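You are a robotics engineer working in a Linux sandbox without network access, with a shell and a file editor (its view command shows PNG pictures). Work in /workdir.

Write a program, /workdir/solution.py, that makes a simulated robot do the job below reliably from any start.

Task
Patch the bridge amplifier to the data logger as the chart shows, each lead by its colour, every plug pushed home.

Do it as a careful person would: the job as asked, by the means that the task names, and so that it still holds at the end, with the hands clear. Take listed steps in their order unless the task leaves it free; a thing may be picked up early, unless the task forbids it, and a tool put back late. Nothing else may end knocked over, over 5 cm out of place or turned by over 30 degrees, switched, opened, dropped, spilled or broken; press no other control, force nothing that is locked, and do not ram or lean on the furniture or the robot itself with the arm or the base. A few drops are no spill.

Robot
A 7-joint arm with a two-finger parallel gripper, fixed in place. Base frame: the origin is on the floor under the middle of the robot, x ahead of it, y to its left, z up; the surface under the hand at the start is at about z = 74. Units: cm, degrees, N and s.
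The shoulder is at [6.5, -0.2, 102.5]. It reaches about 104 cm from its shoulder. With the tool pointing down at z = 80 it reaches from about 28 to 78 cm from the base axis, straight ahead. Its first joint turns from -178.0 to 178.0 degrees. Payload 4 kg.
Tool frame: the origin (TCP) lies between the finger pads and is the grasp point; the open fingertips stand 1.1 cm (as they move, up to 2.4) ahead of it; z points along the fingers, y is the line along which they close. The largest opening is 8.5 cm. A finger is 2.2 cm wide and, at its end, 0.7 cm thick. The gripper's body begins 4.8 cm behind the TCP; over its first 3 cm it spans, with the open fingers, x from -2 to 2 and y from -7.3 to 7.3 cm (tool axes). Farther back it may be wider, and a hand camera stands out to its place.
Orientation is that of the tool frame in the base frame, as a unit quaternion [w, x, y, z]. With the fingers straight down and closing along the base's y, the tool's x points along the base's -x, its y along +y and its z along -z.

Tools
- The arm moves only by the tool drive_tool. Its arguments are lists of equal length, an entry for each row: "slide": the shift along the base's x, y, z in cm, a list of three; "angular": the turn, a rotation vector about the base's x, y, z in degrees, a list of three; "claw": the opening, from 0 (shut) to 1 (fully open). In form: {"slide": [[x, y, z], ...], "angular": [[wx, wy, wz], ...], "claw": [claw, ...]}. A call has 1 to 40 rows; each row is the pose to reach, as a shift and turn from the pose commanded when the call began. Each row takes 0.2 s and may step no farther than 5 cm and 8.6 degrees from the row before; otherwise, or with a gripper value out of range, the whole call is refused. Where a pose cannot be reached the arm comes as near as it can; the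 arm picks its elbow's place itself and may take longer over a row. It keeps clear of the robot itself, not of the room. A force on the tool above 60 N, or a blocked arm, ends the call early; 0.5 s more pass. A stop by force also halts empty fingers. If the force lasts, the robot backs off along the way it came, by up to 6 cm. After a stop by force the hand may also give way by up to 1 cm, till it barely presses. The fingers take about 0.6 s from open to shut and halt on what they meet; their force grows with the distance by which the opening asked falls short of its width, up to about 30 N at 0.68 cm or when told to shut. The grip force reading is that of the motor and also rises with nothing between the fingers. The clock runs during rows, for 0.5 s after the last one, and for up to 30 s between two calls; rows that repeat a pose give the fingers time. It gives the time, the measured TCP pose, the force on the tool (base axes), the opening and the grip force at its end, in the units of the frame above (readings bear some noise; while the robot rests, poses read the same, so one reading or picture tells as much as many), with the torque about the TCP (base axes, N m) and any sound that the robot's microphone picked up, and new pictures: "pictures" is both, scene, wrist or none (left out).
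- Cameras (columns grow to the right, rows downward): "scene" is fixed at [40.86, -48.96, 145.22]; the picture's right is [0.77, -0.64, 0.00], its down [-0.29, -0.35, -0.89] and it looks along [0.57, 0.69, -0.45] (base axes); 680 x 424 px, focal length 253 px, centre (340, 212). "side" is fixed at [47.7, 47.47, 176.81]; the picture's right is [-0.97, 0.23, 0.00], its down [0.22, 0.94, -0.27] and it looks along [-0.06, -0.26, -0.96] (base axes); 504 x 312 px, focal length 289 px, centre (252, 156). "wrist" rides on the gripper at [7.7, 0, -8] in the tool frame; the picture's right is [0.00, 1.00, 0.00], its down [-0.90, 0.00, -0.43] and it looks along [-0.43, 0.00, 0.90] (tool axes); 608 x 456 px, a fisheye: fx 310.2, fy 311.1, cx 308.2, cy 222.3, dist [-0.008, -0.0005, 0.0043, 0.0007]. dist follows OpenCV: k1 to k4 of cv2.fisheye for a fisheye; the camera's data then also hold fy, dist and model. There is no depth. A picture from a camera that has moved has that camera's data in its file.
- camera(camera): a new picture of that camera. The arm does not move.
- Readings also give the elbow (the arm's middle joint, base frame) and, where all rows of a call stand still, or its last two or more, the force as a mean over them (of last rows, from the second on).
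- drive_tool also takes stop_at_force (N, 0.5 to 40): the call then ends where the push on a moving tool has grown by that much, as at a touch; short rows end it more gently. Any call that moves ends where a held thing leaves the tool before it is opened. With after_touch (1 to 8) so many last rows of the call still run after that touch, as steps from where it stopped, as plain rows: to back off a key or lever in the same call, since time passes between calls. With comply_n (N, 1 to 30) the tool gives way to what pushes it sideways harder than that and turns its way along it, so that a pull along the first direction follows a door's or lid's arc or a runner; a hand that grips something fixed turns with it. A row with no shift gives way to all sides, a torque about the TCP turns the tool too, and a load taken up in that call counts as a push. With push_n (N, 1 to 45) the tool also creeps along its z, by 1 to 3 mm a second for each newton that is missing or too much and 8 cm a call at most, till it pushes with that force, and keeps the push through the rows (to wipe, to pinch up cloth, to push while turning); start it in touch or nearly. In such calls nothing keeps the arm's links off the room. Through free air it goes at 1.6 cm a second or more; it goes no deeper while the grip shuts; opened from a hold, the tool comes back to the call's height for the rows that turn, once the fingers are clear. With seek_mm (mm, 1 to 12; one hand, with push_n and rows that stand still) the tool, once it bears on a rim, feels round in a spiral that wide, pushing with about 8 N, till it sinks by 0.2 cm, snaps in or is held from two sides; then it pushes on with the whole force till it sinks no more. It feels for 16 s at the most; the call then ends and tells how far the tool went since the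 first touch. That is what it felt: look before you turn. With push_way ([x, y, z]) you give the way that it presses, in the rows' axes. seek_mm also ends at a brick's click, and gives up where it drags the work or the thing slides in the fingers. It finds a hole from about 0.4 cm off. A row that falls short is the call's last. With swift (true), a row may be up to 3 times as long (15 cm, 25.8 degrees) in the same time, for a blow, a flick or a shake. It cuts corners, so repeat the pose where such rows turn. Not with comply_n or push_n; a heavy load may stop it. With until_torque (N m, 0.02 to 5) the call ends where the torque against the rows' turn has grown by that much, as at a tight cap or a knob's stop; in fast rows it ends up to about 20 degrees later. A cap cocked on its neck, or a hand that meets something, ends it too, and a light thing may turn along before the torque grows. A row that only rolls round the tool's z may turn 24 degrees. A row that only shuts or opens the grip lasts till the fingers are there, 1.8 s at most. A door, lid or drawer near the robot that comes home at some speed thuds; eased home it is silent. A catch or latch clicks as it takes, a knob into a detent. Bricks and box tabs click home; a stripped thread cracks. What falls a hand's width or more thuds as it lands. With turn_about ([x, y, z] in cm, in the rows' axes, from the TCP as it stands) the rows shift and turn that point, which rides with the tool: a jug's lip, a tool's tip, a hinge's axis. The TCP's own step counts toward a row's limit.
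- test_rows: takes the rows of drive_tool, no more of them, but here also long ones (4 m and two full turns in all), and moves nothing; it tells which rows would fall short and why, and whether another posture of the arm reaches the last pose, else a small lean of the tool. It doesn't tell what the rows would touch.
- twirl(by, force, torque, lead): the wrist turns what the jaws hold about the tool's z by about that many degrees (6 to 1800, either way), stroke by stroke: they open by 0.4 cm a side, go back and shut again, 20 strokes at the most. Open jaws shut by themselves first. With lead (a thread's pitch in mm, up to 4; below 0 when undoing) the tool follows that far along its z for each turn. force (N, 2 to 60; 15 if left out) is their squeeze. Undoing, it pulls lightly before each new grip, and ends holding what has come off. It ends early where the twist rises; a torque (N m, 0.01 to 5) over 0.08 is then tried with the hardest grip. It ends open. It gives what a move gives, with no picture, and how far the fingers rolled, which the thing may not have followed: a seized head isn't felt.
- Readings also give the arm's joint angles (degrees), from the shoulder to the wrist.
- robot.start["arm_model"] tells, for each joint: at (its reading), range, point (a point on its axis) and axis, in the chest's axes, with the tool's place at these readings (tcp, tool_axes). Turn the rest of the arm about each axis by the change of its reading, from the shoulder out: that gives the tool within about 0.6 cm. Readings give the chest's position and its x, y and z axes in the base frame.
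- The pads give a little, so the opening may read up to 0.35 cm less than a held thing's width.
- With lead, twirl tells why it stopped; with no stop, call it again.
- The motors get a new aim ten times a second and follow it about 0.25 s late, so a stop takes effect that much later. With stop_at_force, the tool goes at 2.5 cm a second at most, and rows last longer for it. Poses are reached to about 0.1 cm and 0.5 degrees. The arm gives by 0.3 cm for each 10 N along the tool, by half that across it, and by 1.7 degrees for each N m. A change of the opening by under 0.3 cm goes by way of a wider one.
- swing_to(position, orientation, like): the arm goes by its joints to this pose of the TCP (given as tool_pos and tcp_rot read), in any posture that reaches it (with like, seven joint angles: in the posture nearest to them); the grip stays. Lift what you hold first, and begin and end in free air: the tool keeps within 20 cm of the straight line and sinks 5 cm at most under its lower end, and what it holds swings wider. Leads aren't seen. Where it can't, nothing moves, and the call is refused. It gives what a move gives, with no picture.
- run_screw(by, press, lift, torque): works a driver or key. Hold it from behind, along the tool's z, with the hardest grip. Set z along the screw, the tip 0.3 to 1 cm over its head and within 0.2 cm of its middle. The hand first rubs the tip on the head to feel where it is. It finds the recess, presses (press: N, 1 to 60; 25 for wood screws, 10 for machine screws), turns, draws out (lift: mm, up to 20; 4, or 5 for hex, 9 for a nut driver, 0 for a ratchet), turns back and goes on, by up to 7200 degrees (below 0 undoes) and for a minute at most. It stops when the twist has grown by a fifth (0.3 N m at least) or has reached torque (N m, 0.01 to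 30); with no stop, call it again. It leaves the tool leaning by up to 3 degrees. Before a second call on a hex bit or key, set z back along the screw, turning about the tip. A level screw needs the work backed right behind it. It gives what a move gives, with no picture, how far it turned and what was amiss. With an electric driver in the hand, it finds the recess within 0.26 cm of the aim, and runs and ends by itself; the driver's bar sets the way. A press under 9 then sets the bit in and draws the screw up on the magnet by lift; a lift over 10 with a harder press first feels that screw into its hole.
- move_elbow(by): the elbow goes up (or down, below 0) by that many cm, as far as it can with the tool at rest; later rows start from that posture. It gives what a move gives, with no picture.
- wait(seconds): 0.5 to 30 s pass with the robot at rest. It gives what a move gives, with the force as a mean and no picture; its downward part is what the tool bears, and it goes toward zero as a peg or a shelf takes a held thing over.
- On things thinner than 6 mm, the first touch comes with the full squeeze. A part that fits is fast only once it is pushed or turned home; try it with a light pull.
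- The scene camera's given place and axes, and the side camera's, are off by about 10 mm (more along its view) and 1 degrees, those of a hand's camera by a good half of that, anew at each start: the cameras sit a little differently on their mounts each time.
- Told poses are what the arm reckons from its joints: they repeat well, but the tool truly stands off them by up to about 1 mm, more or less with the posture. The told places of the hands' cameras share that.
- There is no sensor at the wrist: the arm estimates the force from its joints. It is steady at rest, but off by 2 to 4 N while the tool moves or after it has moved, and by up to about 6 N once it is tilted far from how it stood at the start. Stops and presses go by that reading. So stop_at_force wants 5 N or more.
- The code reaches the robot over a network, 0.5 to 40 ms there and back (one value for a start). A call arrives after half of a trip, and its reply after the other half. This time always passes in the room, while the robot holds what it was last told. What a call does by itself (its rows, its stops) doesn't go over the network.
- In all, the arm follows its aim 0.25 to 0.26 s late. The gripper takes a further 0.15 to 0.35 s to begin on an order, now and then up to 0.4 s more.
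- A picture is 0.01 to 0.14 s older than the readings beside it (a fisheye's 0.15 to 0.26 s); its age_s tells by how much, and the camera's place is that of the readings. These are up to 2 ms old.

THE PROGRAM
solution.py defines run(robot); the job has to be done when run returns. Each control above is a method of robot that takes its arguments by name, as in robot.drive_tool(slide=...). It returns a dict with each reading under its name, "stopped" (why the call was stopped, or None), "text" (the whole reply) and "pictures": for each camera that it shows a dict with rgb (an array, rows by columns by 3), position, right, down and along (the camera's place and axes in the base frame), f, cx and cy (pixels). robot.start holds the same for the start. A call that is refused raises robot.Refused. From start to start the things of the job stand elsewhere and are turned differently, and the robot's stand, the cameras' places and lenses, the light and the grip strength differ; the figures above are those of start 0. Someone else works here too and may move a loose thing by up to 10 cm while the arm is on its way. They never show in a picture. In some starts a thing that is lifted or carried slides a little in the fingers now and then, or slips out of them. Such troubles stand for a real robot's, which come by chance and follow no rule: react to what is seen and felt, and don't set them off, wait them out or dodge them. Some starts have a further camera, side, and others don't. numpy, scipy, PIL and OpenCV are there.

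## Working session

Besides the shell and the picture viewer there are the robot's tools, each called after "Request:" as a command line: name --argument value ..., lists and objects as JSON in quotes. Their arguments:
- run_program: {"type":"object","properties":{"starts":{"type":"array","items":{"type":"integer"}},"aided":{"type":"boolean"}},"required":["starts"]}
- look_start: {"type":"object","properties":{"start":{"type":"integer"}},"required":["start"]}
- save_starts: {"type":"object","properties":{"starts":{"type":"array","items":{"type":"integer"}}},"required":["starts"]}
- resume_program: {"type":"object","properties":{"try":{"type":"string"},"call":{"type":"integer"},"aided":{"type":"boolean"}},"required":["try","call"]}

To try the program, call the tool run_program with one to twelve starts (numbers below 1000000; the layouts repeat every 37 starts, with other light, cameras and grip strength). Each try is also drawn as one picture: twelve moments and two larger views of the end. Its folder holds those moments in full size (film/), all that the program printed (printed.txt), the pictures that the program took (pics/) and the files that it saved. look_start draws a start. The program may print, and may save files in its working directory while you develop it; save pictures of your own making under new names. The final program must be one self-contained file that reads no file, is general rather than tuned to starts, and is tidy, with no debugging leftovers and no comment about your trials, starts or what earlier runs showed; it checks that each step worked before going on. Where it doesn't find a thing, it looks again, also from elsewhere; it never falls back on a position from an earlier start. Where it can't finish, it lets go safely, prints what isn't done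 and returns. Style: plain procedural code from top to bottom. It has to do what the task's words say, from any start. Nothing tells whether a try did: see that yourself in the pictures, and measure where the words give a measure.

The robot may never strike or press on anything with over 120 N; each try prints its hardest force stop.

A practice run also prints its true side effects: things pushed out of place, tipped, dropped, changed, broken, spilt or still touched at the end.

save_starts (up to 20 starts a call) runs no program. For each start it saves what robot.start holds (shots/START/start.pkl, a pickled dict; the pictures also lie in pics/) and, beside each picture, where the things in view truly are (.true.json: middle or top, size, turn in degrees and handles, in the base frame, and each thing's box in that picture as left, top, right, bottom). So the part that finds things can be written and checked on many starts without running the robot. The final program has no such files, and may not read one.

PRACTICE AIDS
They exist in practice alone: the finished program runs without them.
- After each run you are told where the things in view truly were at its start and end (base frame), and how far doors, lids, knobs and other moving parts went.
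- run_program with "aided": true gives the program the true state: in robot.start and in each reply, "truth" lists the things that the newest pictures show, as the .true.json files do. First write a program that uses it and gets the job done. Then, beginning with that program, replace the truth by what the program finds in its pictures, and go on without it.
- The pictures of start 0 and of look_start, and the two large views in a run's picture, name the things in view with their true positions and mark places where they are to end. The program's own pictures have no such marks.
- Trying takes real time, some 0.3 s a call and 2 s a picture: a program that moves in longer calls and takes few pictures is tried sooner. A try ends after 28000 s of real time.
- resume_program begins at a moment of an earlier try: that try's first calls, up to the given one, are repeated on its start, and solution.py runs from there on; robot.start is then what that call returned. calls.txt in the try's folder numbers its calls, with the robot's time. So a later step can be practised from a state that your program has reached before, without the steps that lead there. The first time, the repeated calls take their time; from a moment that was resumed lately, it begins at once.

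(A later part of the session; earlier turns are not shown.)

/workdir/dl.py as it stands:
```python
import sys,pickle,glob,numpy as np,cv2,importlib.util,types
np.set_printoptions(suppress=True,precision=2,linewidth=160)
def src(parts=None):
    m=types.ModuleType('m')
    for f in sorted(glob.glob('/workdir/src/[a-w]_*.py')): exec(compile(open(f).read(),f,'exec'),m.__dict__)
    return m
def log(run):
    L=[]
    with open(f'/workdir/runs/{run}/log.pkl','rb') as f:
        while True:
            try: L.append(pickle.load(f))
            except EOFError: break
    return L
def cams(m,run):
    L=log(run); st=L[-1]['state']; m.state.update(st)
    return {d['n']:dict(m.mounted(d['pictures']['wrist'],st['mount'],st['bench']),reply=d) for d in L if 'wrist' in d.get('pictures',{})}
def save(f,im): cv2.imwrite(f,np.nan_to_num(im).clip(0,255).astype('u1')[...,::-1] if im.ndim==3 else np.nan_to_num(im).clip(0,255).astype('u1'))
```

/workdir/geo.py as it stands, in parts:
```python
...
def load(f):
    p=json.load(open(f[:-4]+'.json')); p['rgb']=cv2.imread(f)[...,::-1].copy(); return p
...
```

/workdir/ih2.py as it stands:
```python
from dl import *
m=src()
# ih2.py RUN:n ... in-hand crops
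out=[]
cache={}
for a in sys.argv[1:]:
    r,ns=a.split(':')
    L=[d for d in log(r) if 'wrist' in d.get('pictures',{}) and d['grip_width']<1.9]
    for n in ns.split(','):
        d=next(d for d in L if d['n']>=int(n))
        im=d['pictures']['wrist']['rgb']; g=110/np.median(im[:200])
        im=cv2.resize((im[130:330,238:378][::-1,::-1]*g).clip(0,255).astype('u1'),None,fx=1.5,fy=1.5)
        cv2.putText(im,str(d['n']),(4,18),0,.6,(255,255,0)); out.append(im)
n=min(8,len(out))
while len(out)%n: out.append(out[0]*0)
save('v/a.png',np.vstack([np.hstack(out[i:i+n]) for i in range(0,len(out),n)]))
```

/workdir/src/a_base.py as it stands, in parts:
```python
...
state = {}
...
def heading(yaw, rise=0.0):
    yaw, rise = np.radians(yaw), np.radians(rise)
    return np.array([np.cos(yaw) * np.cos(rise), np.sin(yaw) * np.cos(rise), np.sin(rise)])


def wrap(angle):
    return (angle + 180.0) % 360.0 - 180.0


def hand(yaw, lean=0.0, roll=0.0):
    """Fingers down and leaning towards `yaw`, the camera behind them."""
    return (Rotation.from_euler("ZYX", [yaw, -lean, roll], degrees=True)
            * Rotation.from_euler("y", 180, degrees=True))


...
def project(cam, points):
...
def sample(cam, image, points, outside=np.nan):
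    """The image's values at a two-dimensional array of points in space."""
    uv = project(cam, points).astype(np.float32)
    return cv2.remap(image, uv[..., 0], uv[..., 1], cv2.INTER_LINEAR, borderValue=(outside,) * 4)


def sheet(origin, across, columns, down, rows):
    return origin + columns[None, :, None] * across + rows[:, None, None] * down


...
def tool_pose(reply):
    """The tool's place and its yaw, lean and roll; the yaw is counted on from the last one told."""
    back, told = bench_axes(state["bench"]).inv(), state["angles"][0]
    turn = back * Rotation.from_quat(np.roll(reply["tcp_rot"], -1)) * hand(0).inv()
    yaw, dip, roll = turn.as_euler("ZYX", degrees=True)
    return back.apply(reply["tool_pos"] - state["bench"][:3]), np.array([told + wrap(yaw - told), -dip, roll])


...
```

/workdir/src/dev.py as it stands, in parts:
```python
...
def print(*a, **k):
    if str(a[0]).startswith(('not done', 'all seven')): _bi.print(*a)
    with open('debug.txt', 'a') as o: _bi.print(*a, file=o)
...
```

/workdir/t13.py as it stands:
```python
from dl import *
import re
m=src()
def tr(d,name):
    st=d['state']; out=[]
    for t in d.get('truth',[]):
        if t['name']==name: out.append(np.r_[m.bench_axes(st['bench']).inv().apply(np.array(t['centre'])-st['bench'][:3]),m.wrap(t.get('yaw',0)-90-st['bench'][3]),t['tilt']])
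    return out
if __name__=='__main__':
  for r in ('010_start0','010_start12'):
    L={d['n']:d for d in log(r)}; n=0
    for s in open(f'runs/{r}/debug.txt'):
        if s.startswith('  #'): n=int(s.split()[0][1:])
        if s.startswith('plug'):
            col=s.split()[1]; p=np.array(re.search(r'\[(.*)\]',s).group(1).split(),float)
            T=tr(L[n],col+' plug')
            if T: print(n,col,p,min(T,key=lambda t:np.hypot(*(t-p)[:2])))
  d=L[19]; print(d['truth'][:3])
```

View /workdir/v/a.png

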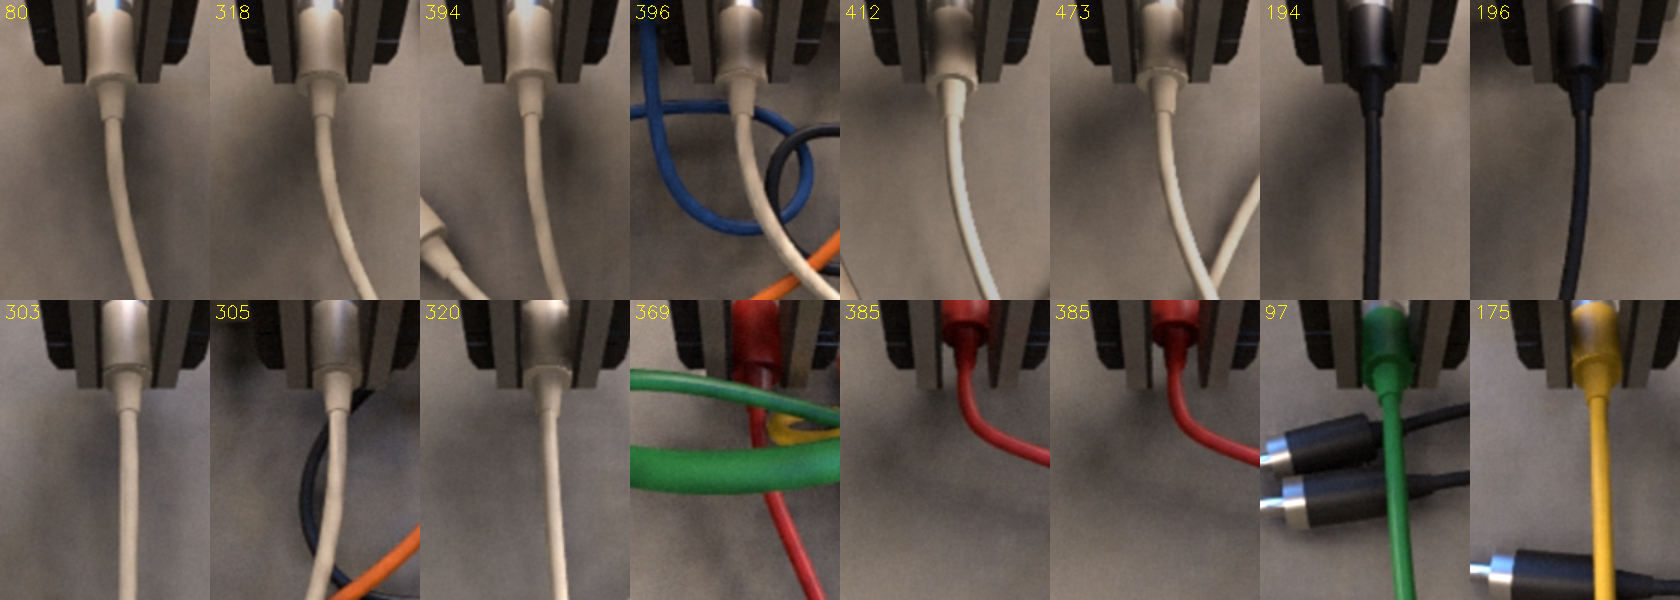

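```bash
cd /workdir && cat > sh.py <<'E'
import sys,re
r,a,b=sys.argv[1],int(sys.argv[2]),int(sys.argv[3]); n=0
for s in open(f'/workdir/runs/{r}/debug.txt'):
    s=s.rstrip()
    if s.startswith('  #'):
        n=int(s.split()[0][1:])
        s=re.sub(r' drive (P )?[\d.]+s t [\d.]+',r' \1',s); s=re.sub(r' g \d+ q( -?\d+){7}','',s); s=re.sub(r'stopped in row \d+: the force on the tool changed[^\']*','touch',s)
    if a<=n<=b: print(s.strip()[:150])
E
python sh.py 011_start1 379 393; python sh.py 011_start12 285 298;  python sh.py 011_start28 186 199; python sh.py 011_start28 287 299; python sh.py 011_start28 326 338; python ih2.py 011_start1:385,386 011_start12:282,292 011_start28:183,193,284,294,323,333,403,413 011_start18:287,297 011_start12:381,391
```

```text
#379 P  pos -8.18 21.92 18.99 ang 0.2 0.1 0.2 F -0.5 -0.4 -0.5 w 2.83
seen red 0.88 [-13.91  12.99   0.7   49.03   0.  ] [0.65 1.77] 0.88 0.89
seen red 0.73 [-1.96 11.46  0.7  55.52  0.  ] [0.74 6.7 ] 0.73 0.74
grips 938 [((-2.8, 0), 1.2, 0.46), ((-1.6, 0), 2.1, 0.5), ((-2.8, -12), 1.2, 0.57)]
#380  pos -15.76 10.91 16.50 ang 49.2 0.0 0.2 F -0.2 -1.4 -0.6 w 1.23
#381  pos -15.76 10.83 5.08 ang 49.2 -0.0 -0.2 F -1.5 -1.8 -0.2 w 1.23
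#382  pos -15.76 10.83 2.64 ang 49.2 0.1 -0.1 F 1.1 -1.6 1.9 w 1.23
#383  pos -14.08 12.78 2.59 ang 49.1 0.1 -0.1 F -0.2 -0.2 -0.6 w 2.13
#384  pos -13.99 12.75 2.59 ang 49.1 0.1 -0.1 F 0.2 -0.8 -1.2 w 1.36
#385 P  pos -14.03 12.78 4.08 ang 49.1 0.1 -0.1 F -0.1 -1.8 -2.3 w 1.36
held 1.0 1.36
#386  pos -4.01 16.09 16.50 ang -0.0 -0.2 -0.2 F 0.0 -0.7 -1.2 w 1.36
#387 P  pos -4.04 13.81 5.31 ang -0.0 -0.0 -0.1 F 0.7 -0.8 -0.4 w 1.36
held 1.0 1.36
#388  pos -3.94 13.81 5.20 ang -0.0 -0.6 -0.2 F -9.7 -2.1 1.6 w 1.36
#389  pos -2.04 13.85 4.80 ang 0.1 -1.6 -0.5 F -2.1 0.1 0.8 w 1.36 ['touch']
push ('amplifier', 0) 0 0.05 depth 0.81 None
#390  pos -3.60 13.76 5.33 ang 0.2 -1.7 -0.4 F 1.7 -0.7 -1.5 w 1.36
#391  pos -3.49 13.83 5.62 ang 0.2 0.2 0.2 F -0.9 -0.8 -0.5 w 1.36
#392  pos -1.96 13.75 5.50 ang 0.2 -0.3 -0.1 F -4.2 -2.8 0.4 w 1.36 ['touch']
push ('amplifier', 0) 0 0.3 depth 0.89 None
#393  pos -3.62 13.73 5.71 ang 0.2 0.3 0.2 F 0.8 -2.1 -0.3 w 1.36
#285 P  pos -11.30 -35.67 18.92 ang -0.0 -0.0 -0.1 F 1.5 -0.3 0.6 w 2.86
seen black 0.86 [-17.05 -26.73   0.7  -76.04   0.  ] [0.41 0.23] 0.86 0.87
grips 953 [((0.4, 0), 2.1, 0.08), ((0.4, -12), 2.1, 0.18), ((0.4, 12), 2.1, 0.18)]
#286  pos -16.93 -27.08 16.51 ang -76.1 0.1 0.1 F 1.4 0.9 1.3 w 2.11
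#287  pos -17.01 -27.10 5.08 ang -75.9 0.0 -0.1 F 2.8 1.0 0.0 w 2.11
#288  pos -17.03 -27.16 2.67 ang -76.1 0.0 -0.1 F 1.4 0.7 -1.0 w 2.11
#289  pos -17.03 -27.16 2.67 ang -76.1 0.0 -0.1 F 0.8 1.5 -1.3 w 1.39
#290 P  pos -16.98 -27.14 4.13 ang -76.1 0.0 -0.1 F 0.8 1.5 -0.8 w 1.39
held 1.0 1.39
#291  pos 2.01 -9.16 16.37 ang 0.1 -0.2 -0.2 F 2.5 0.8 -0.6 w 1.39
#292 P  pos 2.05 -9.18 12.12 ang 0.1 -0.1 -0.1 F -0.0 0.5 -0.6 w 1.39
held 1.0 1.39
#293  pos 2.63 -9.16 12.14 ang 0.1 -0.1 -0.1 F 0.3 0.9 0.0 w 1.39
#294  pos 4.14 -9.12 12.08 ang 0.1 -0.6 0.0 F -2.5 0.8 0.7 w 1.39 ['touch']
push ('logger', 5) 0 0.05 depth 0.88 None
#295  pos 2.52 -9.23 12.26 ang 0.1 0.1 -0.0 F 0.3 1.1 -0.6 w 1.39
#296  pos 2.64 -9.20 12.40 ang 0.1 -0.2 0.3 F 0.3 1.8 -1.2 w 1.39
#297  pos 4.16 -9.15 12.12 ang 0.1 -0.9 0.2 F -0.5 0.9 -0.8 w 1.36 ['touch']
push ('logger', 5) 0 0.3 depth 0.90 None
#298  pos 2.49 -9.18 12.34 ang 0.1 -1.1 0.3 F 1.1 1.0 -1.3 w 1.36
#186 P  pos -13.64 23.42 19.01 ang -0.2 -0.3 0.1 F 0.3 0.3 -2.2 w 2.81
seen red 0.9 [-19.12  18.88   0.7   12.08   0.  ] [0.81 0.06] 0.9 0.91
seen red 0.88 [-19.29  14.38   0.7  -28.72   0.  ] [0.81 6.59] 0.88 0.9
grips 2401 [((0.4, 0), 2.1, 0.25), ((0.4, -12), 2.1, 0.26), ((1.5, 0), 2.1, 0.28)]
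#187  pos -18.96 14.16 16.53 ang -28.3 0.4 -0.3 F -1.0 1.9 -3.1 w 2.07
#188  pos -18.97 14.22 5.07 ang -28.8 -0.0 0.0 F 0.4 0.6 -1.0 w 2.07
#189  pos -18.94 14.18 2.64 ang -28.8 -0.0 0.0 F 0.2 0.2 -1.2 w 2.07
#190  pos -18.94 14.17 2.66 ang -28.8 -0.0 0.0 F 0.2 0.3 -1.1 w 1.36
#191 P  pos -18.96 14.21 4.05 ang -28.8 0.1 -0.0 F 0.3 -0.4 -3.9 w 1.36
held 1.0 1.36
#192  pos -3.43 16.07 16.52 ang -0.4 -0.2 0.2 F -0.4 0.5 -2.5 w 1.40
#193 P  pos -3.44 13.73 5.35 ang -0.5 -0.2 0.2 F -0.2 0.4 -3.3 w 1.40
held 1.0 1.4
#194  pos -2.86 13.86 5.31 ang 0.0 0.0 -0.3 F -1.8 -0.1 -3.8 w 1.40
#195  pos -1.96 13.69 5.32 ang 0.3 -0.7 -0.2 F -4.1 1.1 -4.4 w 1.40 ['touch']
push ('amplifier', 0) 0 0.05 depth 0.29 None
#196  pos -2.92 13.79 5.41 ang 0.3 -0.3 -0.0 F -0.4 1.6 -3.0 w 1.40
#197  pos -2.93 13.77 5.63 ang -0.1 0.2 -0.1 F -0.5 1.6 -2.4 w 1.40
#198  pos -1.99 13.77 5.47 ang 0.0 -0.6 -0.2 F -2.8 -0.8 -3.1 w 1.40 ['touch']
push ('amplifier', 0) 0 0.3 depth 0.26 None
#199  pos -2.96 13.82 5.73 ang 0.0 0.3 -0.1 F 0.7 -0.2 -2.7 w 1.40
#287 P  pos -14.22 4.25 19.02 ang 0.2 0.0 0.1 F -0.2 0.3 0.2 w 2.76
seen orange 0.74 [-19.92  13.36   0.7   80.38   0.  ] [0.76 2.3 ] 0.74 0.74
grips 1569 [((1.5, -12), 2.1, 2.33), ((1.5, 0), 2.1, 2.44), ((1.5, 12), 2.1, 2.64)]
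#288  pos -19.67 14.88 16.52 ang 68.2 -0.0 -0.2 F 0.4 -1.3 -0.7 w 2.07
#289  pos -19.73 14.83 5.00 ang 68.4 -0.0 0.0 F 0.3 -1.4 -1.5 w 2.07
#290  pos -19.64 14.85 2.70 ang 68.2 0.0 -0.3 F -1.2 0.1 2.2 w 2.07
#291  pos -20.00 13.32 2.70 ang 68.4 0.1 -0.2 F -1.0 1.4 2.9 w 2.07
#292  pos -19.91 13.22 2.72 ang 68.4 0.1 -0.4 F -0.2 0.8 2.6 w 1.40
#293 P  pos -19.95 13.21 4.03 ang 68.4 0.1 -0.2 F -1.3 -1.6 -2.8 w 1.40
held 1.0 1.4
#294  pos 1.39 -0.03 16.52 ang -0.1 -0.1 0.1 F -0.2 0.4 -1.7 w 1.40
#295 P  pos 1.46 -0.06 12.20 ang -0.1 -0.1 0.1 F -0.8 -1.5 -2.6 w 1.40
held 1.0 1.4
#296  pos 2.04 0.07 12.17 ang -0.1 -0.1 0.1 F -1.4 -1.1 -3.2 w 1.40
#297  pos 4.17 -0.10 12.07 ang -0.1 -0.8 -0.1 F -13.2 -1.1 0.0 w 1.40
push ('logger', 3) 0 0.05 depth 2.00 None
#298  pos 1.90 -0.06 12.15 ang -0.1 -0.1 0.0 F 0.3 0.2 -2.5 w 1.36
#299  pos 2.04 -0.02 12.36 ang 0.4 -0.1 0.0 F -0.7 0.6 -1.6 w 1.36
#326 P  pos -8.97 15.38 19.00 ang 0.0 0.1 -0.0 F -0.8 -0.5 -3.0 w 2.81
seen orange 0.66 [-14.54   6.37   0.7   37.55   0.  ] [  0.72 -11.32] 0.66 0.75
grips 3577 [((1.5, -12), 2.1, 0.97), ((1.5, 0), 2.1, 0.97), ((1.5, -24), 2.1, 1.15)]
#327  pos -13.36 7.36 16.52 ang 25.6 -0.1 -0.2 F -0.3 -0.6 -2.4 w 2.07
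#328  pos -13.34 7.20 5.09 ang 25.7 -0.2 0.3 F -1.2 0.8 -2.6 w 2.07
#329  pos -13.15 7.08 2.89 ang 25.6 -0.1 0.3 F 1.3 -1.1 4.8 w 2.05
#330  pos -14.67 6.17 2.60 ang 25.7 -0.2 0.1 F 1.3 0.5 -2.8 w 2.07
#331  pos -14.68 6.16 2.59 ang 25.7 -0.2 0.1 F 1.2 0.6 -2.5 w 1.40
#332 P  pos -14.72 6.16 4.07 ang 25.7 -0.2 0.1 F -1.5 0.4 -2.0 w 1.40
held 1.0 1.4
#333  pos 1.49 0.06 16.53 ang 0.2 -0.1 0.1 F -2.2 0.6 -1.0 w 1.36
#334 P  pos 1.49 0.02 12.15 ang 0.2 0.0 0.1 F -2.0 0.1 -2.5 w 1.36
held 1.0 1.36
#335  pos 2.05 -0.01 12.17 ang -0.4 0.1 0.1 F -1.8 -1.0 -2.5 w 1.36
#336  pos 3.59 0.18 12.14 ang 0.2 0.0 0.1 F 0.0 1.7 -4.7 w 1.36 ['touch']
push ('logger', 3) 0 0.05 depth 0.93 None
#337  pos 1.79 -0.23 12.13 ang -0.2 -0.0 -0.0 F -1.9 -0.9 -2.3 w 1.36
#338  pos 2.04 0.06 12.45 ang 0.3 -0.0 0.0 F -1.6 -0.4 -2.8 w 1.36
```

View /workdir/v/a.png

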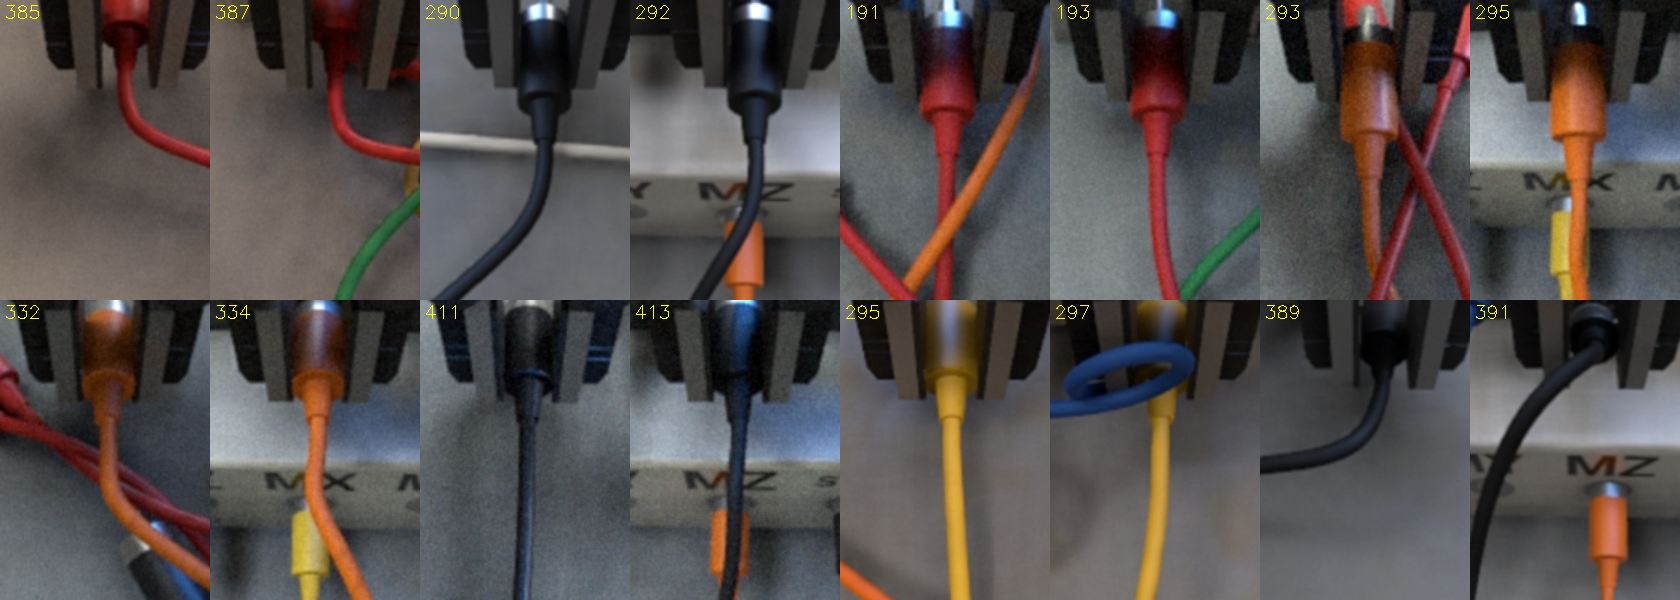

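```bash
cd /workdir && cat > sv.py <<'E'
from dl import *
m=src()
# sv.py RUN n1,n2,... : plan views of the surveys that end at or just before these calls
r=sys.argv[1]; C=cams(m,r)
S=[n for n,c in C.items() if abs(c['reply']['state']['place'][2]-26)<.3 and n-1 in C and abs(C[n-1]['reply']['state']['place'][2]-26)<.3]
if sys.argv[2].startswith('all'): sel=S[int(sys.argv[3]):int(sys.argv[4])]
else: sel=[max(k for k in S if k<=int(n)) for n in sys.argv[2].split(',')]
out=[]; cell=.14
P=m.sheet(.7*m.Z,-m.Y,np.arange(-36,36,cell),-m.X,np.arange(-10,32,cell))
for n in sel:
    im=np.zeros(P.shape,'f4')
    for c in (C[n-1],C[n]):
        v=m.sample(c,c['rgb'].astype('f4'),P,0.0)*110/np.median(c['rgb'][:200]); k=P[...,1]*c['place'][1]>0
        im[k]=v[k]
    im=im.clip(0,255).astype('u1'); cv2.putText(im,str(n),(4,18),0,.6,(255,255,0))
    for x in (0,-10,-20,-30): cv2.line(im,(0,int((10-x)/cell)),(8,int((10-x)/cell)),(255,255,0))
    out.append(im)
n=min(3,len(out))
while len(out)%n: out.append(out[0]*0)
save(os.environ.get('O','v/a.png'),np.vstack([np.hstack(out[i:i+n]) for i in range(0,len(out),n)]))
E
sed -i 's/^import sys,/import os,sys,/' dl.py; python sv.py 011_start1 14,72,88,136,166,214,247,278,295,312,327,360; O=v/b.png python sv.py 011_start28 14,72,88,105,135,152,183,221,251,284,323,378
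```

```text
(no output)
```

View /workdir/v/a.png

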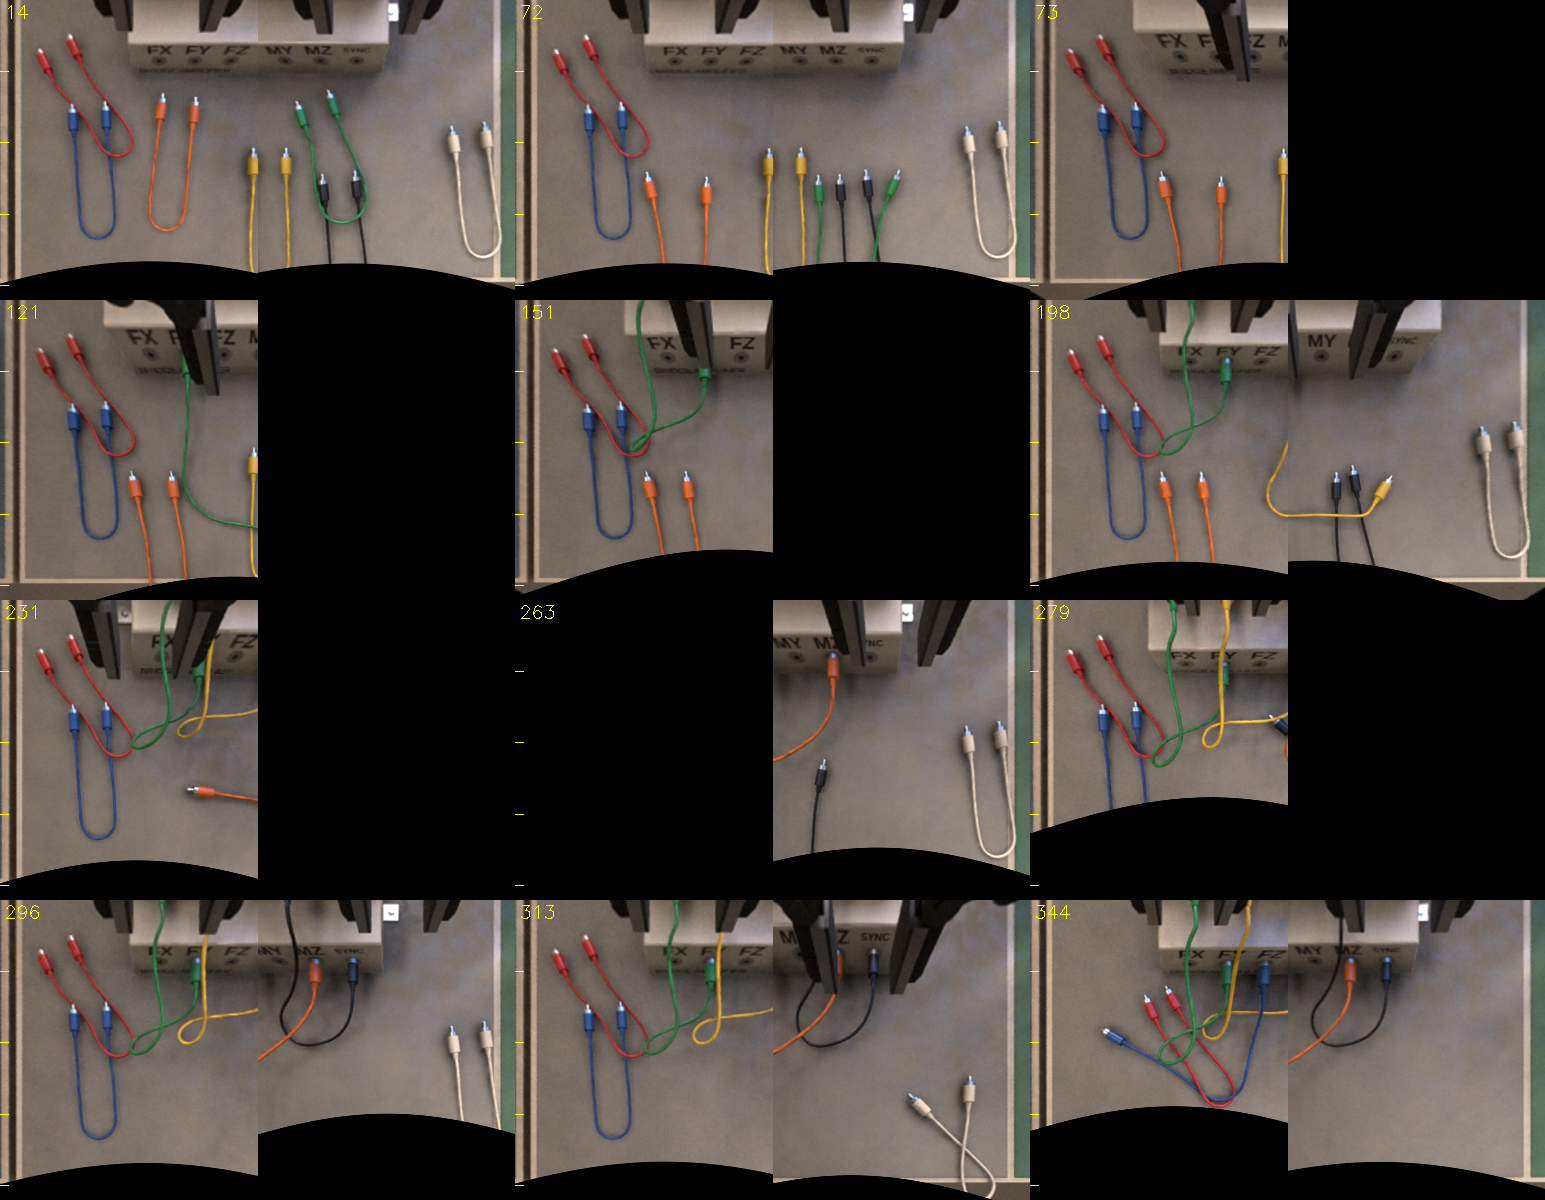

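View /workdir/v/b.png

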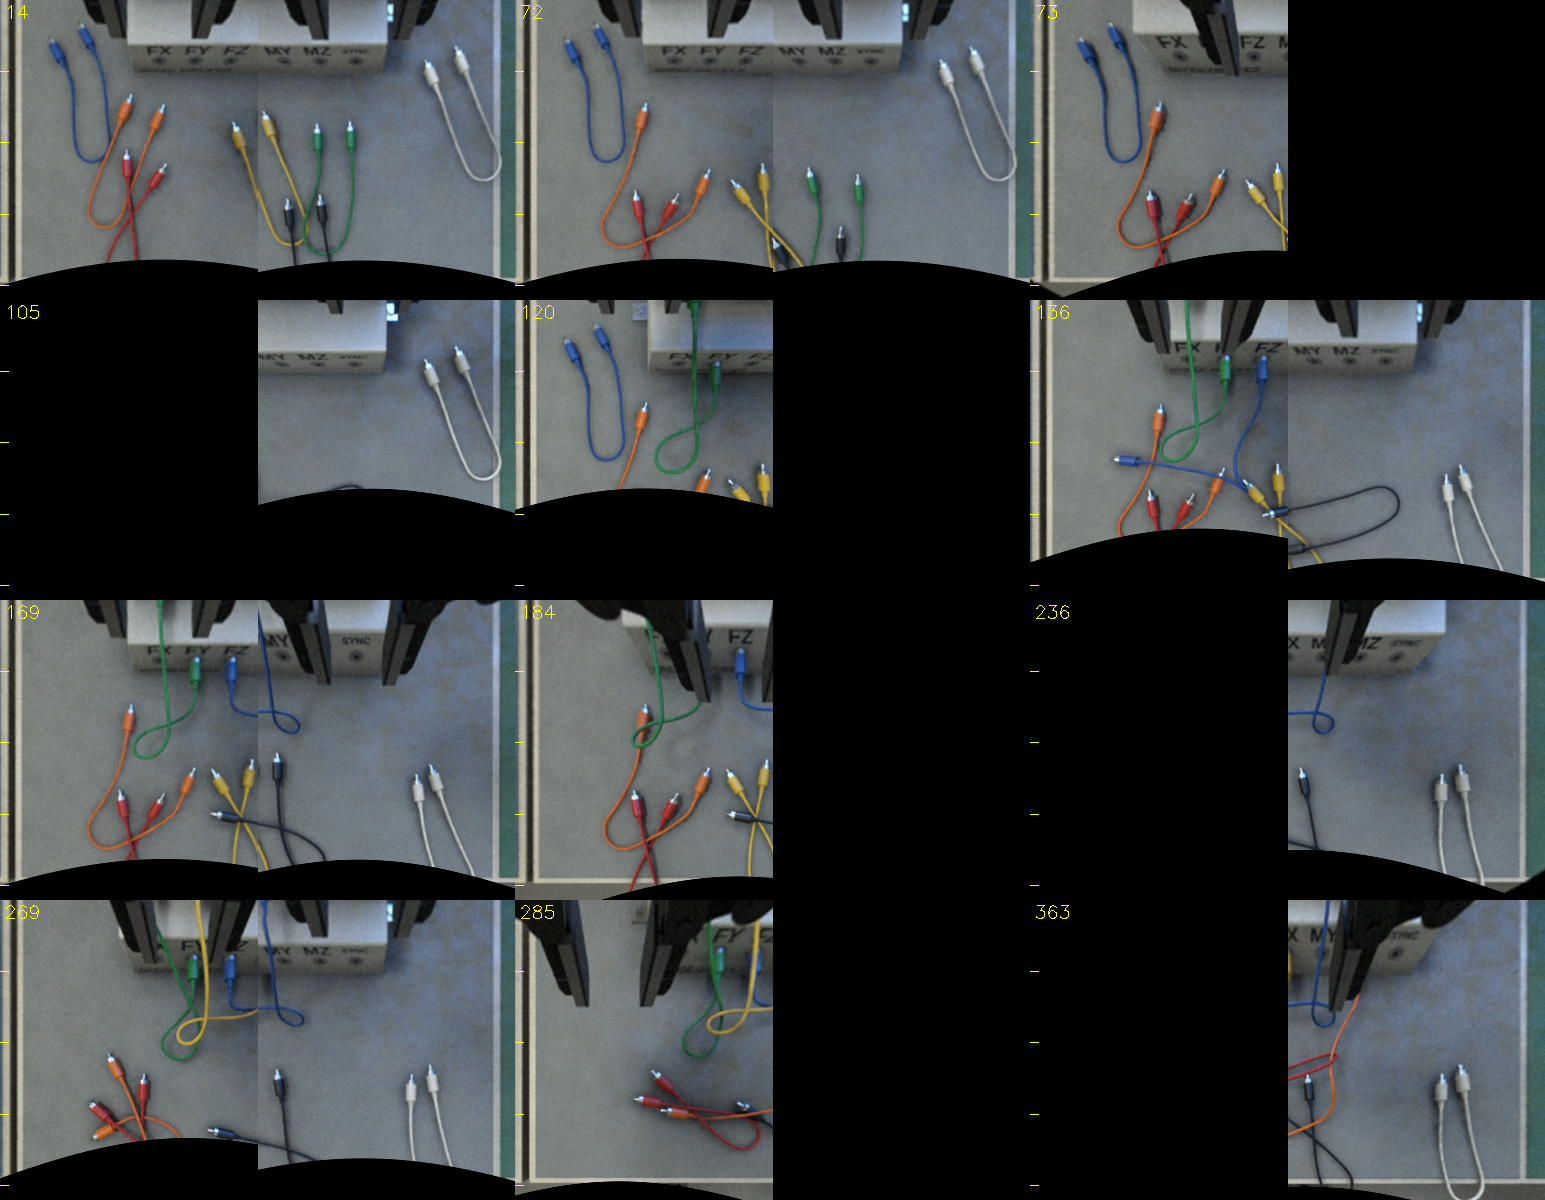

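```bash
cd /workdir && sed -i "s/abs(c\['reply'\]\['state'\]\['place'\]\[2\]-26)<.3/abs(c['reply']['tool_pos'][2]-100)<.4/; s/abs(C\[n-1\]\['reply'\]\['state'\]\['place'\]\[2\]-26)<.3/abs(C[n-1]['reply']['tool_pos'][2]-100)<.4/" sv.py && cat > mk_ih.py <<'E'
from dl import *
from t13 import tr
import re
m=src(); D=[]
for r in sys.argv[1:]:
    col={}; n=0; c=None; res={}; last=None
    for s in open(f'runs/{r}/debug.txt'):
        if s.startswith('  #'): n=int(s.split()[0][1:]); col[n]=c
        elif s.startswith(('job','clear')): c=s.split()[1]
        elif s.startswith('    held'): last=n; res[n]=[]
        elif s.startswith('    push'): res[last].append('S' if 'snap' in s else s.split('depth ')[1].split()[0])
    C=cams(m,r)
    for n,cam in C.items():
        d=cam['reply']
        if n in res and 1.2<d['grip_width']<1.6:
            m.state['angles']=np.zeros(3); p,a=m.tool_pose(d)
            T=sorted(tr(d,col[n]+' plug'),key=lambda t:np.linalg.norm(t[:3]-p))
            cam=dict(cam); cam.pop('reply')
            D.append(dict(run=r,n=n,colour=col[n],cam=cam,place=p,angles=a,truth=T[0] if T and np.linalg.norm(T[0][:3]-p)<4 else None,res=res[n],white=m.state['white'],width=d['grip_width']))
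    d=list(C.values())[-1]['reply']
    print(r,[(c,t[[0,2,4]].round(2).tolist()) for c in ('green','blue','yellow') for t in tr(d,c+' plug')])
pickle.dump(D,open('ih.pkl','wb')); print(len(D),sum(d['truth'] is not None for d in D))
E
python mk_ih.py 011_start0 011_start1 011_start12 011_start18 011_start25 011_start28 && python - <<'E'
from dl import *
m=src(); D=pickle.load(open('ih.pkl','rb')); out=[]
sel=[next(d for d in D if d['run']==r and d['colour']==c and d['res']==['S']) for r,c in (('011_start0','green'),('011_start25','yellow'),('011_start12','red'),('011_start18','black'))]+[next(d for d in D if d['colour']=='white')]
t=np.linspace(0,2*np.pi,60)
for d in sel:
    R=m.hand(*d['angles']); mid=d['place']+1.9*R.apply(m.Z)+.2*m.heading(d['angles'][0]); ax=m.heading(d['angles'][0]); sd=m.heading(d['angles'][0]+90)
    print(d['angles'].round(1),None if d['truth'] is None else ((d['truth'][:3]-mid)@np.array([ax,sd,m.Z]).T,d['truth'][3:]))
    k=5; im=d['cam']['rgb']; im=cv2.resize((im[220:370,273:343]*(130/np.median(im[:200]))).clip(0,255).astype('u1'),None,fx=k,fy=k,interpolation=cv2.INTER_CUBIC)
    for al,r in ((1.15,.7),(-1.15,.7),(-2.15,.28),(2.65,.2)):
        uv=(m.project(d['cam'],mid+al*ax+r*(np.cos(t)[:,None]*sd+np.sin(t)[:,None]*m.Z))-[273,220]+.5)*k
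        for p in uv[::3]: cv2.circle(im,tuple(p.astype(int)),1,(255,0,255),-1)
    out.append(im[::-1,::-1])
save('v/a.png',np.hstack(out))
E
```

```text
011_start0 [('green', [-1.62, 3.35, 90.0]), ('green', [3.82, 10.05, 92.0]), ('blue', [3.92, 10.15, 89.0]), ('blue', [-1.61, 3.35, 90.0]), ('yellow', [3.89, 10.15, 90.0]), ('yellow', [-1.6, 3.35, 90.0])]
011_start1 [('green', [-1.38, 3.4, 90.0]), ('green', [4.12, 10.2, 89.0]), ('blue', [4.26, 10.2, 90.0]), ('blue', [-1.29, 3.4, 90.0]), ('yellow', [-1.34, 3.4, 90.0]), ('yellow', [4.14, 10.1, 92.0])]
011_start12 [('green', [-1.52, 3.39, 90.0]), ('green', [3.85, 10.19, 90.0]), ('blue', [3.93, 10.09, 92.0]), ('blue', [-1.52, 3.39, 90.0]), ('yellow', [-1.51, 3.39, 90.0]), ('yellow', [4.0, 10.19, 90.0])]
011_start18 [('green', [-1.35, 3.37, 90.0]), ('green', [4.1, 10.17, 89.0]), ('blue', [-1.35, 3.37, 91.0]), ('blue', [4.03, 10.07, 94.0]), ('yellow', [-1.35, 3.37, 89.0]), ('yellow', [4.1, 10.17, 91.0])]
011_start25 [('green', [-1.44, 3.39, 90.0]), ('green', [4.08, 10.19, 89.0]), ('blue', [3.98, 10.19, 91.0]), ('blue', [-1.45, 3.39, 90.0]), ('yellow', [4.07, 10.09, 92.0]), ('yellow', [-1.53, 3.39, 90.0])]
011_start28 [('green', [-1.32, 3.37, 90.0]), ('green', [4.13, 10.17, 91.0]), ('blue', [-1.32, 3.37, 90.0]), ('blue', [4.19, 10.17, 91.0]), ('yellow', [-1.32, 3.37, 90.0]), ('yellow', [4.2, 10.17, 91.0])]
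292 227
[ 0.3 -0.1  0. ] (array([ 0.32,  0.02, -0.07]), array([ 0.11, 90.  ]))
[-0.2 -0.  -0.1] (array([0.08, 0.07, 0.02]), array([-0.11, 90.  ]))
[-0.3  0.1  0.3] (array([0.86, 0.02, 0.03]), array([ 0.03, 90.  ]))
[ 0.3 -0.3  0. ] None
[-30.6   0.1  -0.5] (array([-0.24, -0.03, -0.02]), array([-29.89,  90.  ]))
```

View /workdir/v/a.png

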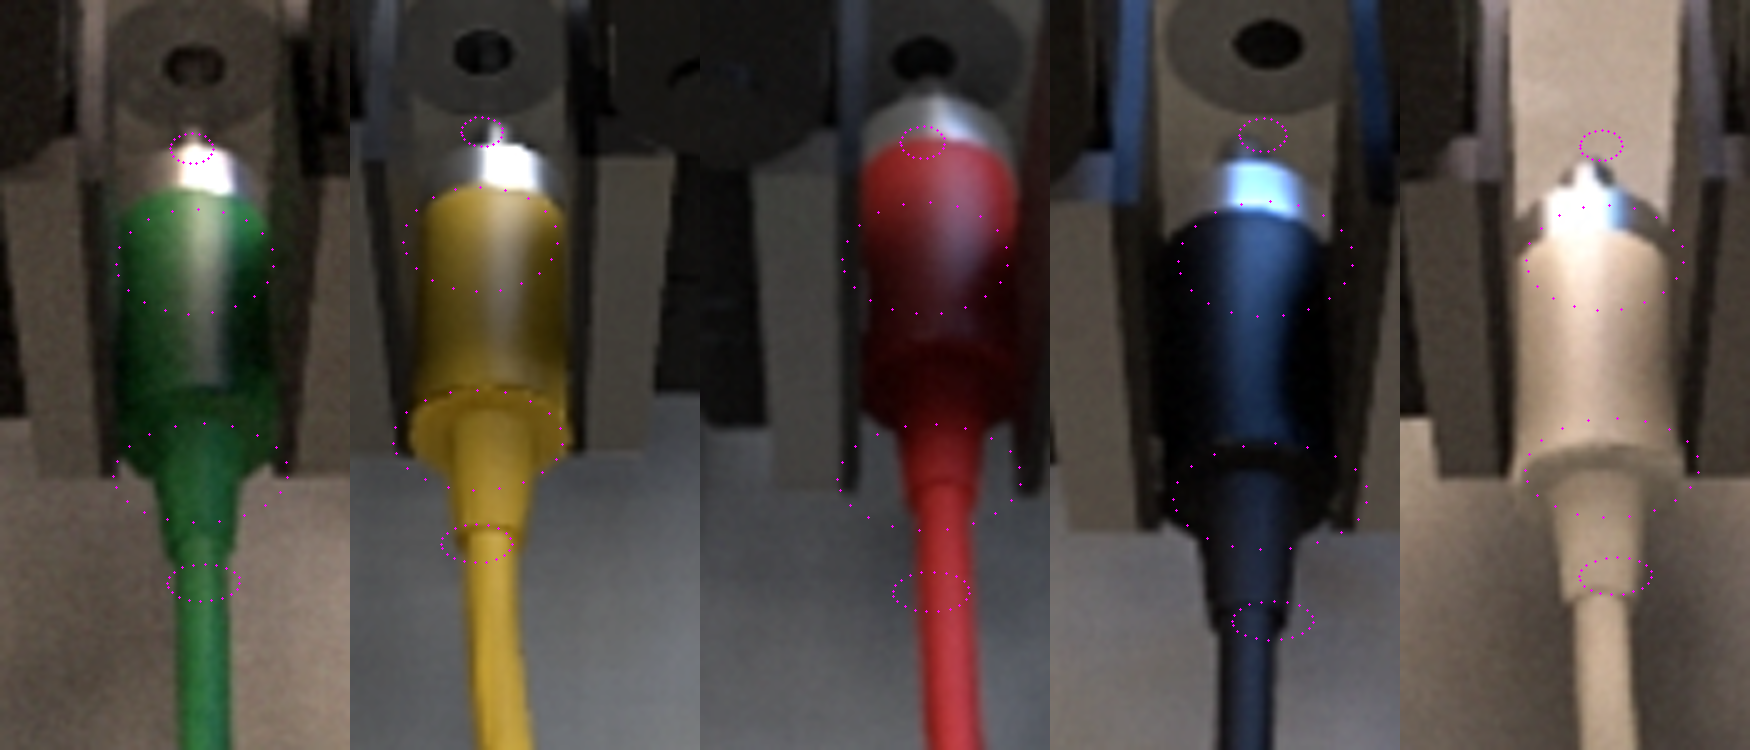

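```bash
cd /workdir && cat > t21.py <<'E'
from dl import *
m=src(); D=pickle.load(open('ih.pkl','rb'))
X,Y,Z=np.eye(3)
EDGES=[(1.75,0.62,np.linspace(-45,45,7),0.5),(1.15,0.7,np.linspace(-55,55,9),1),(-1.15,0.7,np.linspace(-55,55,9),1),(-1.15,0.7,np.r_[115:146:10,215:246:10],0.7),(-2.15,0.27,np.linspace(-100,100,9),1)]
def fit(cam,place,angles,EDGES=EDGES,sat=.06):
    slope=cv2.Sobel(cv2.GaussianBlur(np.log(cam['rgb']+np.float32(12)),(0,0),0.8),-1,0,1,scale=1/8)
    A,P,S=np.meshgrid(np.arange(-1.6,1.61,.04),np.radians(np.arange(-24,25,1.5)),np.arange(-.2,.21,.1),indexing='ij')
    A,P,S=[v.reshape(-1,1) for v in (A,P,S)]
    f,l=m.heading(angles[0]),m.heading(angles[0]+90); mid=place+1.9*m.hand(*angles).apply(Z)
    total=0
    for al,r,th,w in EDGES:
        up,side=r*np.cos(np.radians(th)),r*np.sin(np.radians(th))
        pts=mid+(A+al*np.cos(P)-up*np.sin(P))[...,None]*f+(S+side)[...,None]*l+(al*np.sin(P)+up*np.cos(P))[...,None]*Z
        g=np.linalg.norm(m.sample(cam,slope,pts,0.0).mean(1),axis=1)
        total=total+w*g/(g+sat)
    total=total-0.002*np.abs(np.degrees(P[:,0]))
    i=total.argmax(); return A[i,0],np.degrees(P[i,0]),S[i,0],total[i]
if __name__=='__main__':
  R=[]
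  for d in D:
    a,p,s,sc=fit(d['cam'],d['place'],d['angles']); d['fit']=(a,p,s,sc)
    t=d['truth']; ta=th=tp=np.nan
    if t is not None:
        v=t[:3]-d['place']-1.9*m.hand(*d['angles']).apply(Z); ta=v@m.heading(d['angles'][0]); th=v[2]; tp=(t[4]-90)*(1 if abs(m.wrap(t[3]-d['angles'][0]))<90 else -1)
    R.append((a,p,s,sc,ta,th,tp))
    if abs(p)>5 or abs(tp)>4 or abs(a-ta)>.4 or (d['res'] and d['res']!=['S']) or sc<1.8: print(d['run'][4:],d['n'],d['colour'],'fit %.2f %.1f %.1f sc %.2f'%(a,p,s,sc),'true %.2f h %.2f p %.0f'%(ta,th,tp),' '.join(d['res'][:3]))
  R=np.array(R)
  for c in m.COLOURS:
    k=np.array([d['colour']==c for d in D]); print(c,k.sum(),'p',np.percentile(R[k,1],[10,50,90]),'a err',np.nanpercentile(R[k,0]-R[k,4],[10,50,90]),'sc',np.percentile(R[k,3],[0,10,50]))
E
python t21.py 2>/dev/null | tail -60
```

```text
start12 601 white fit 1.00 -24.0 -0.1 sc 2.60 true 0.21 h 0.04 p 0 
start12 616 white fit 1.16 -21.0 -0.2 sc 2.20 true 0.47 h 0.06 p 0 
start12 632 white fit -0.04 6.0 -0.2 sc 1.88 true 0.11 h -0.01 p 0 
start12 634 white fit 0.96 -24.0 0.0 sc 2.57 true 0.16 h -0.06 p 1 
start18 297 yellow fit 1.00 -12.0 0.2 sc 2.87 true 0.52 h 0.01 p -0 
start18 313 white fit 0.04 -12.0 0.2 sc 2.34 true 0.48 h -0.08 p 0 
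start18 412 white fit -0.04 -10.5 0.2 sc 2.38 true 0.40 h 0.01 p 0 
start18 466 white fit -0.04 -10.5 0.2 sc 2.30 true 0.34 h -0.00 p 0 
start18 481 white fit 1.16 -24.0 0.2 sc 2.20 true 0.38 h 0.07 p 0 
start18 497 white fit -0.08 -10.5 0.2 sc 2.36 true 0.38 h -0.03 p 0 
start18 576 white fit 1.08 -21.0 0.2 sc 2.15 true 0.36 h -0.03 p 0 
start18 638 white fit 1.16 -22.5 0.2 sc 2.18 true 0.44 h -0.03 p 0 
start18 702 white fit 1.16 -24.0 0.0 sc 2.13 true 0.59 h -0.01 p 1 
start18 749 white fit -0.16 -10.5 0.1 sc 2.09 true 0.38 h 0.01 p 1 
start25 158 yellow fit 0.24 -9.0 -0.2 sc 2.73 true 0.51 h -0.13 p -9 
start25 208 orange fit 0.48 7.5 -0.1 sc 2.83 true nan h nan p nan S
start25 256 white fit 0.84 -24.0 -0.1 sc 2.42 true 0.04 h 0.02 p 0 
start25 290 red fit 0.40 6.0 -0.1 sc 2.95 true 0.52 h -0.00 p 0 S
start25 323 blue fit 0.60 18.0 -0.1 sc 2.88 true 0.54 h -0.12 p 0 S
start25 411 white fit 0.84 -24.0 -0.2 sc 2.39 true 0.08 h -0.09 p 0 
start25 442 white fit 0.20 -6.0 -0.2 sc 1.77 true 0.27 h 0.02 p 0 
start25 483 white fit 0.88 -24.0 -0.1 sc 2.49 true 0.14 h -0.02 p 0 
start25 517 white fit 0.72 -24.0 -0.1 sc 2.22 true 0.12 h -0.20 p 0 
start25 594 white fit 0.88 -24.0 -0.1 sc 2.47 true 0.12 h 0.01 p 0 
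start25 610 white fit 1.44 -24.0 -0.2 sc 2.66 true 1.17 h 0.06 p 0 
start25 685 white fit -0.36 -13.5 -0.2 sc 2.57 true -0.88 h -0.08 p 0 
start25 718 white fit 0.56 -18.0 -0.1 sc 2.27 true 0.15 h -0.22 p 0 
start25 736 white fit 0.40 24.0 0.1 sc 2.30 true 0.25 h -0.25 p 0 
start25 754 white fit 0.80 -24.0 -0.2 sc 2.43 true 0.08 h -0.09 p 0 
start28 98 green fit 0.04 10.5 -0.2 sc 2.91 true 0.32 h -0.09 p 2 S
start28 112 white fit 0.04 0.0 -0.1 sc 1.79 true 0.41 h -0.05 p 0 
start28 144 blue fit 0.32 3.0 -0.1 sc 2.67 true 0.76 h -0.06 p 1 
start28 176 white fit -0.08 -4.5 -0.2 sc 1.89 true 0.43 h -0.33 p 0 
start28 191 red fit -0.32 7.5 -0.2 sc 2.92 true -0.26 h 0.12 p -7 
start28 193 red fit -0.40 15.0 -0.2 sc 3.12 true -0.20 h 0.12 p -7 0.29 0.26 0.66
start28 260 yellow fit 1.12 -12.0 0.0 sc 2.43 true 0.66 h -0.03 p 0 
start28 293 orange fit -1.04 12.0 -0.1 sc 3.02 true nan h nan p nan 
start28 295 orange fit -0.96 13.5 -0.2 sc 3.06 true nan h nan p nan 2.00 2.00 2.00
start28 332 orange fit 0.24 -7.5 -0.2 sc 2.68 true nan h nan p nan 
start28 334 orange fit 0.24 -3.0 -0.2 sc 3.03 true nan h nan p nan 0.93 0.86 0.35
start28 411 black fit 0.40 6.0 0.0 sc 2.95 true nan h nan p nan 
start28 413 black fit 0.48 10.5 -0.2 sc 3.13 true nan h nan p nan -0.04 -0.04 S
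start28 448 red fit 0.32 -10.5 0.0 sc 2.64 true 0.36 h -0.11 p -9 
start28 478 white fit 0.28 15.0 0.2 sc 1.82 true 0.35 h 0.06 p 0 
start28 496 red fit -1.60 24.0 -0.2 sc 2.06 true -1.94 h 0.01 p 0 
start28 552 white fit 0.08 -4.5 -0.2 sc 1.92 true 0.54 h -0.35 p 0 
start28 554 white fit 0.44 15.0 -0.2 sc 2.47 true 0.59 h -0.40 p 0 
start28 604 white fit 0.12 -3.0 -0.2 sc 1.90 true 0.57 h -0.22 p 0 
start28 639 orange fit 0.48 -7.5 0.2 sc 1.91 true nan h nan p nan 
start28 667 orange fit -0.88 -10.5 -0.2 sc 2.72 true nan h nan p nan 
start28 669 orange fit -0.80 -9.0 -0.2 sc 2.61 true nan h nan p nan 2.00 2.00 2.00
start28 780 orange fit 1.36 -16.5 -0.1 sc 2.61 true nan h nan p nan 
start28 782 orange fit 1.20 16.5 0.2 sc 2.46 true nan h nan p nan 2.00 2.00 2.00
red 25 p [ 0.  3. 12.] a err [-0.34 -0.09  0.06] sc [2.06 2.6  2.88]
orange 35 p [-7.5  1.5  6.9] a err [nan nan nan] sc [1.91 2.53 2.76]
yellow 29 p [-6.6  0.   1.8] a err [-0.27 -0.13  0.04] sc [2.43 2.56 2.75]
green 26 p [-1.5   1.5   3.75] a err [-0.28 -0.15 -0.02] sc [2.67 2.72 2.84]
blue 24 p [-1.5  1.5 11.1] a err [-0.36 -0.16  0.07] sc [2.47 2.54 2.7 ]
white 123 p [-24.   -1.5   1.5] a err [-0.33 -0.07  0.76] sc [1.77 1.99 2.33]
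black 30 p [0.   1.5  4.65] a err [nan nan nan] sc [2.9  2.96 3.13]
```

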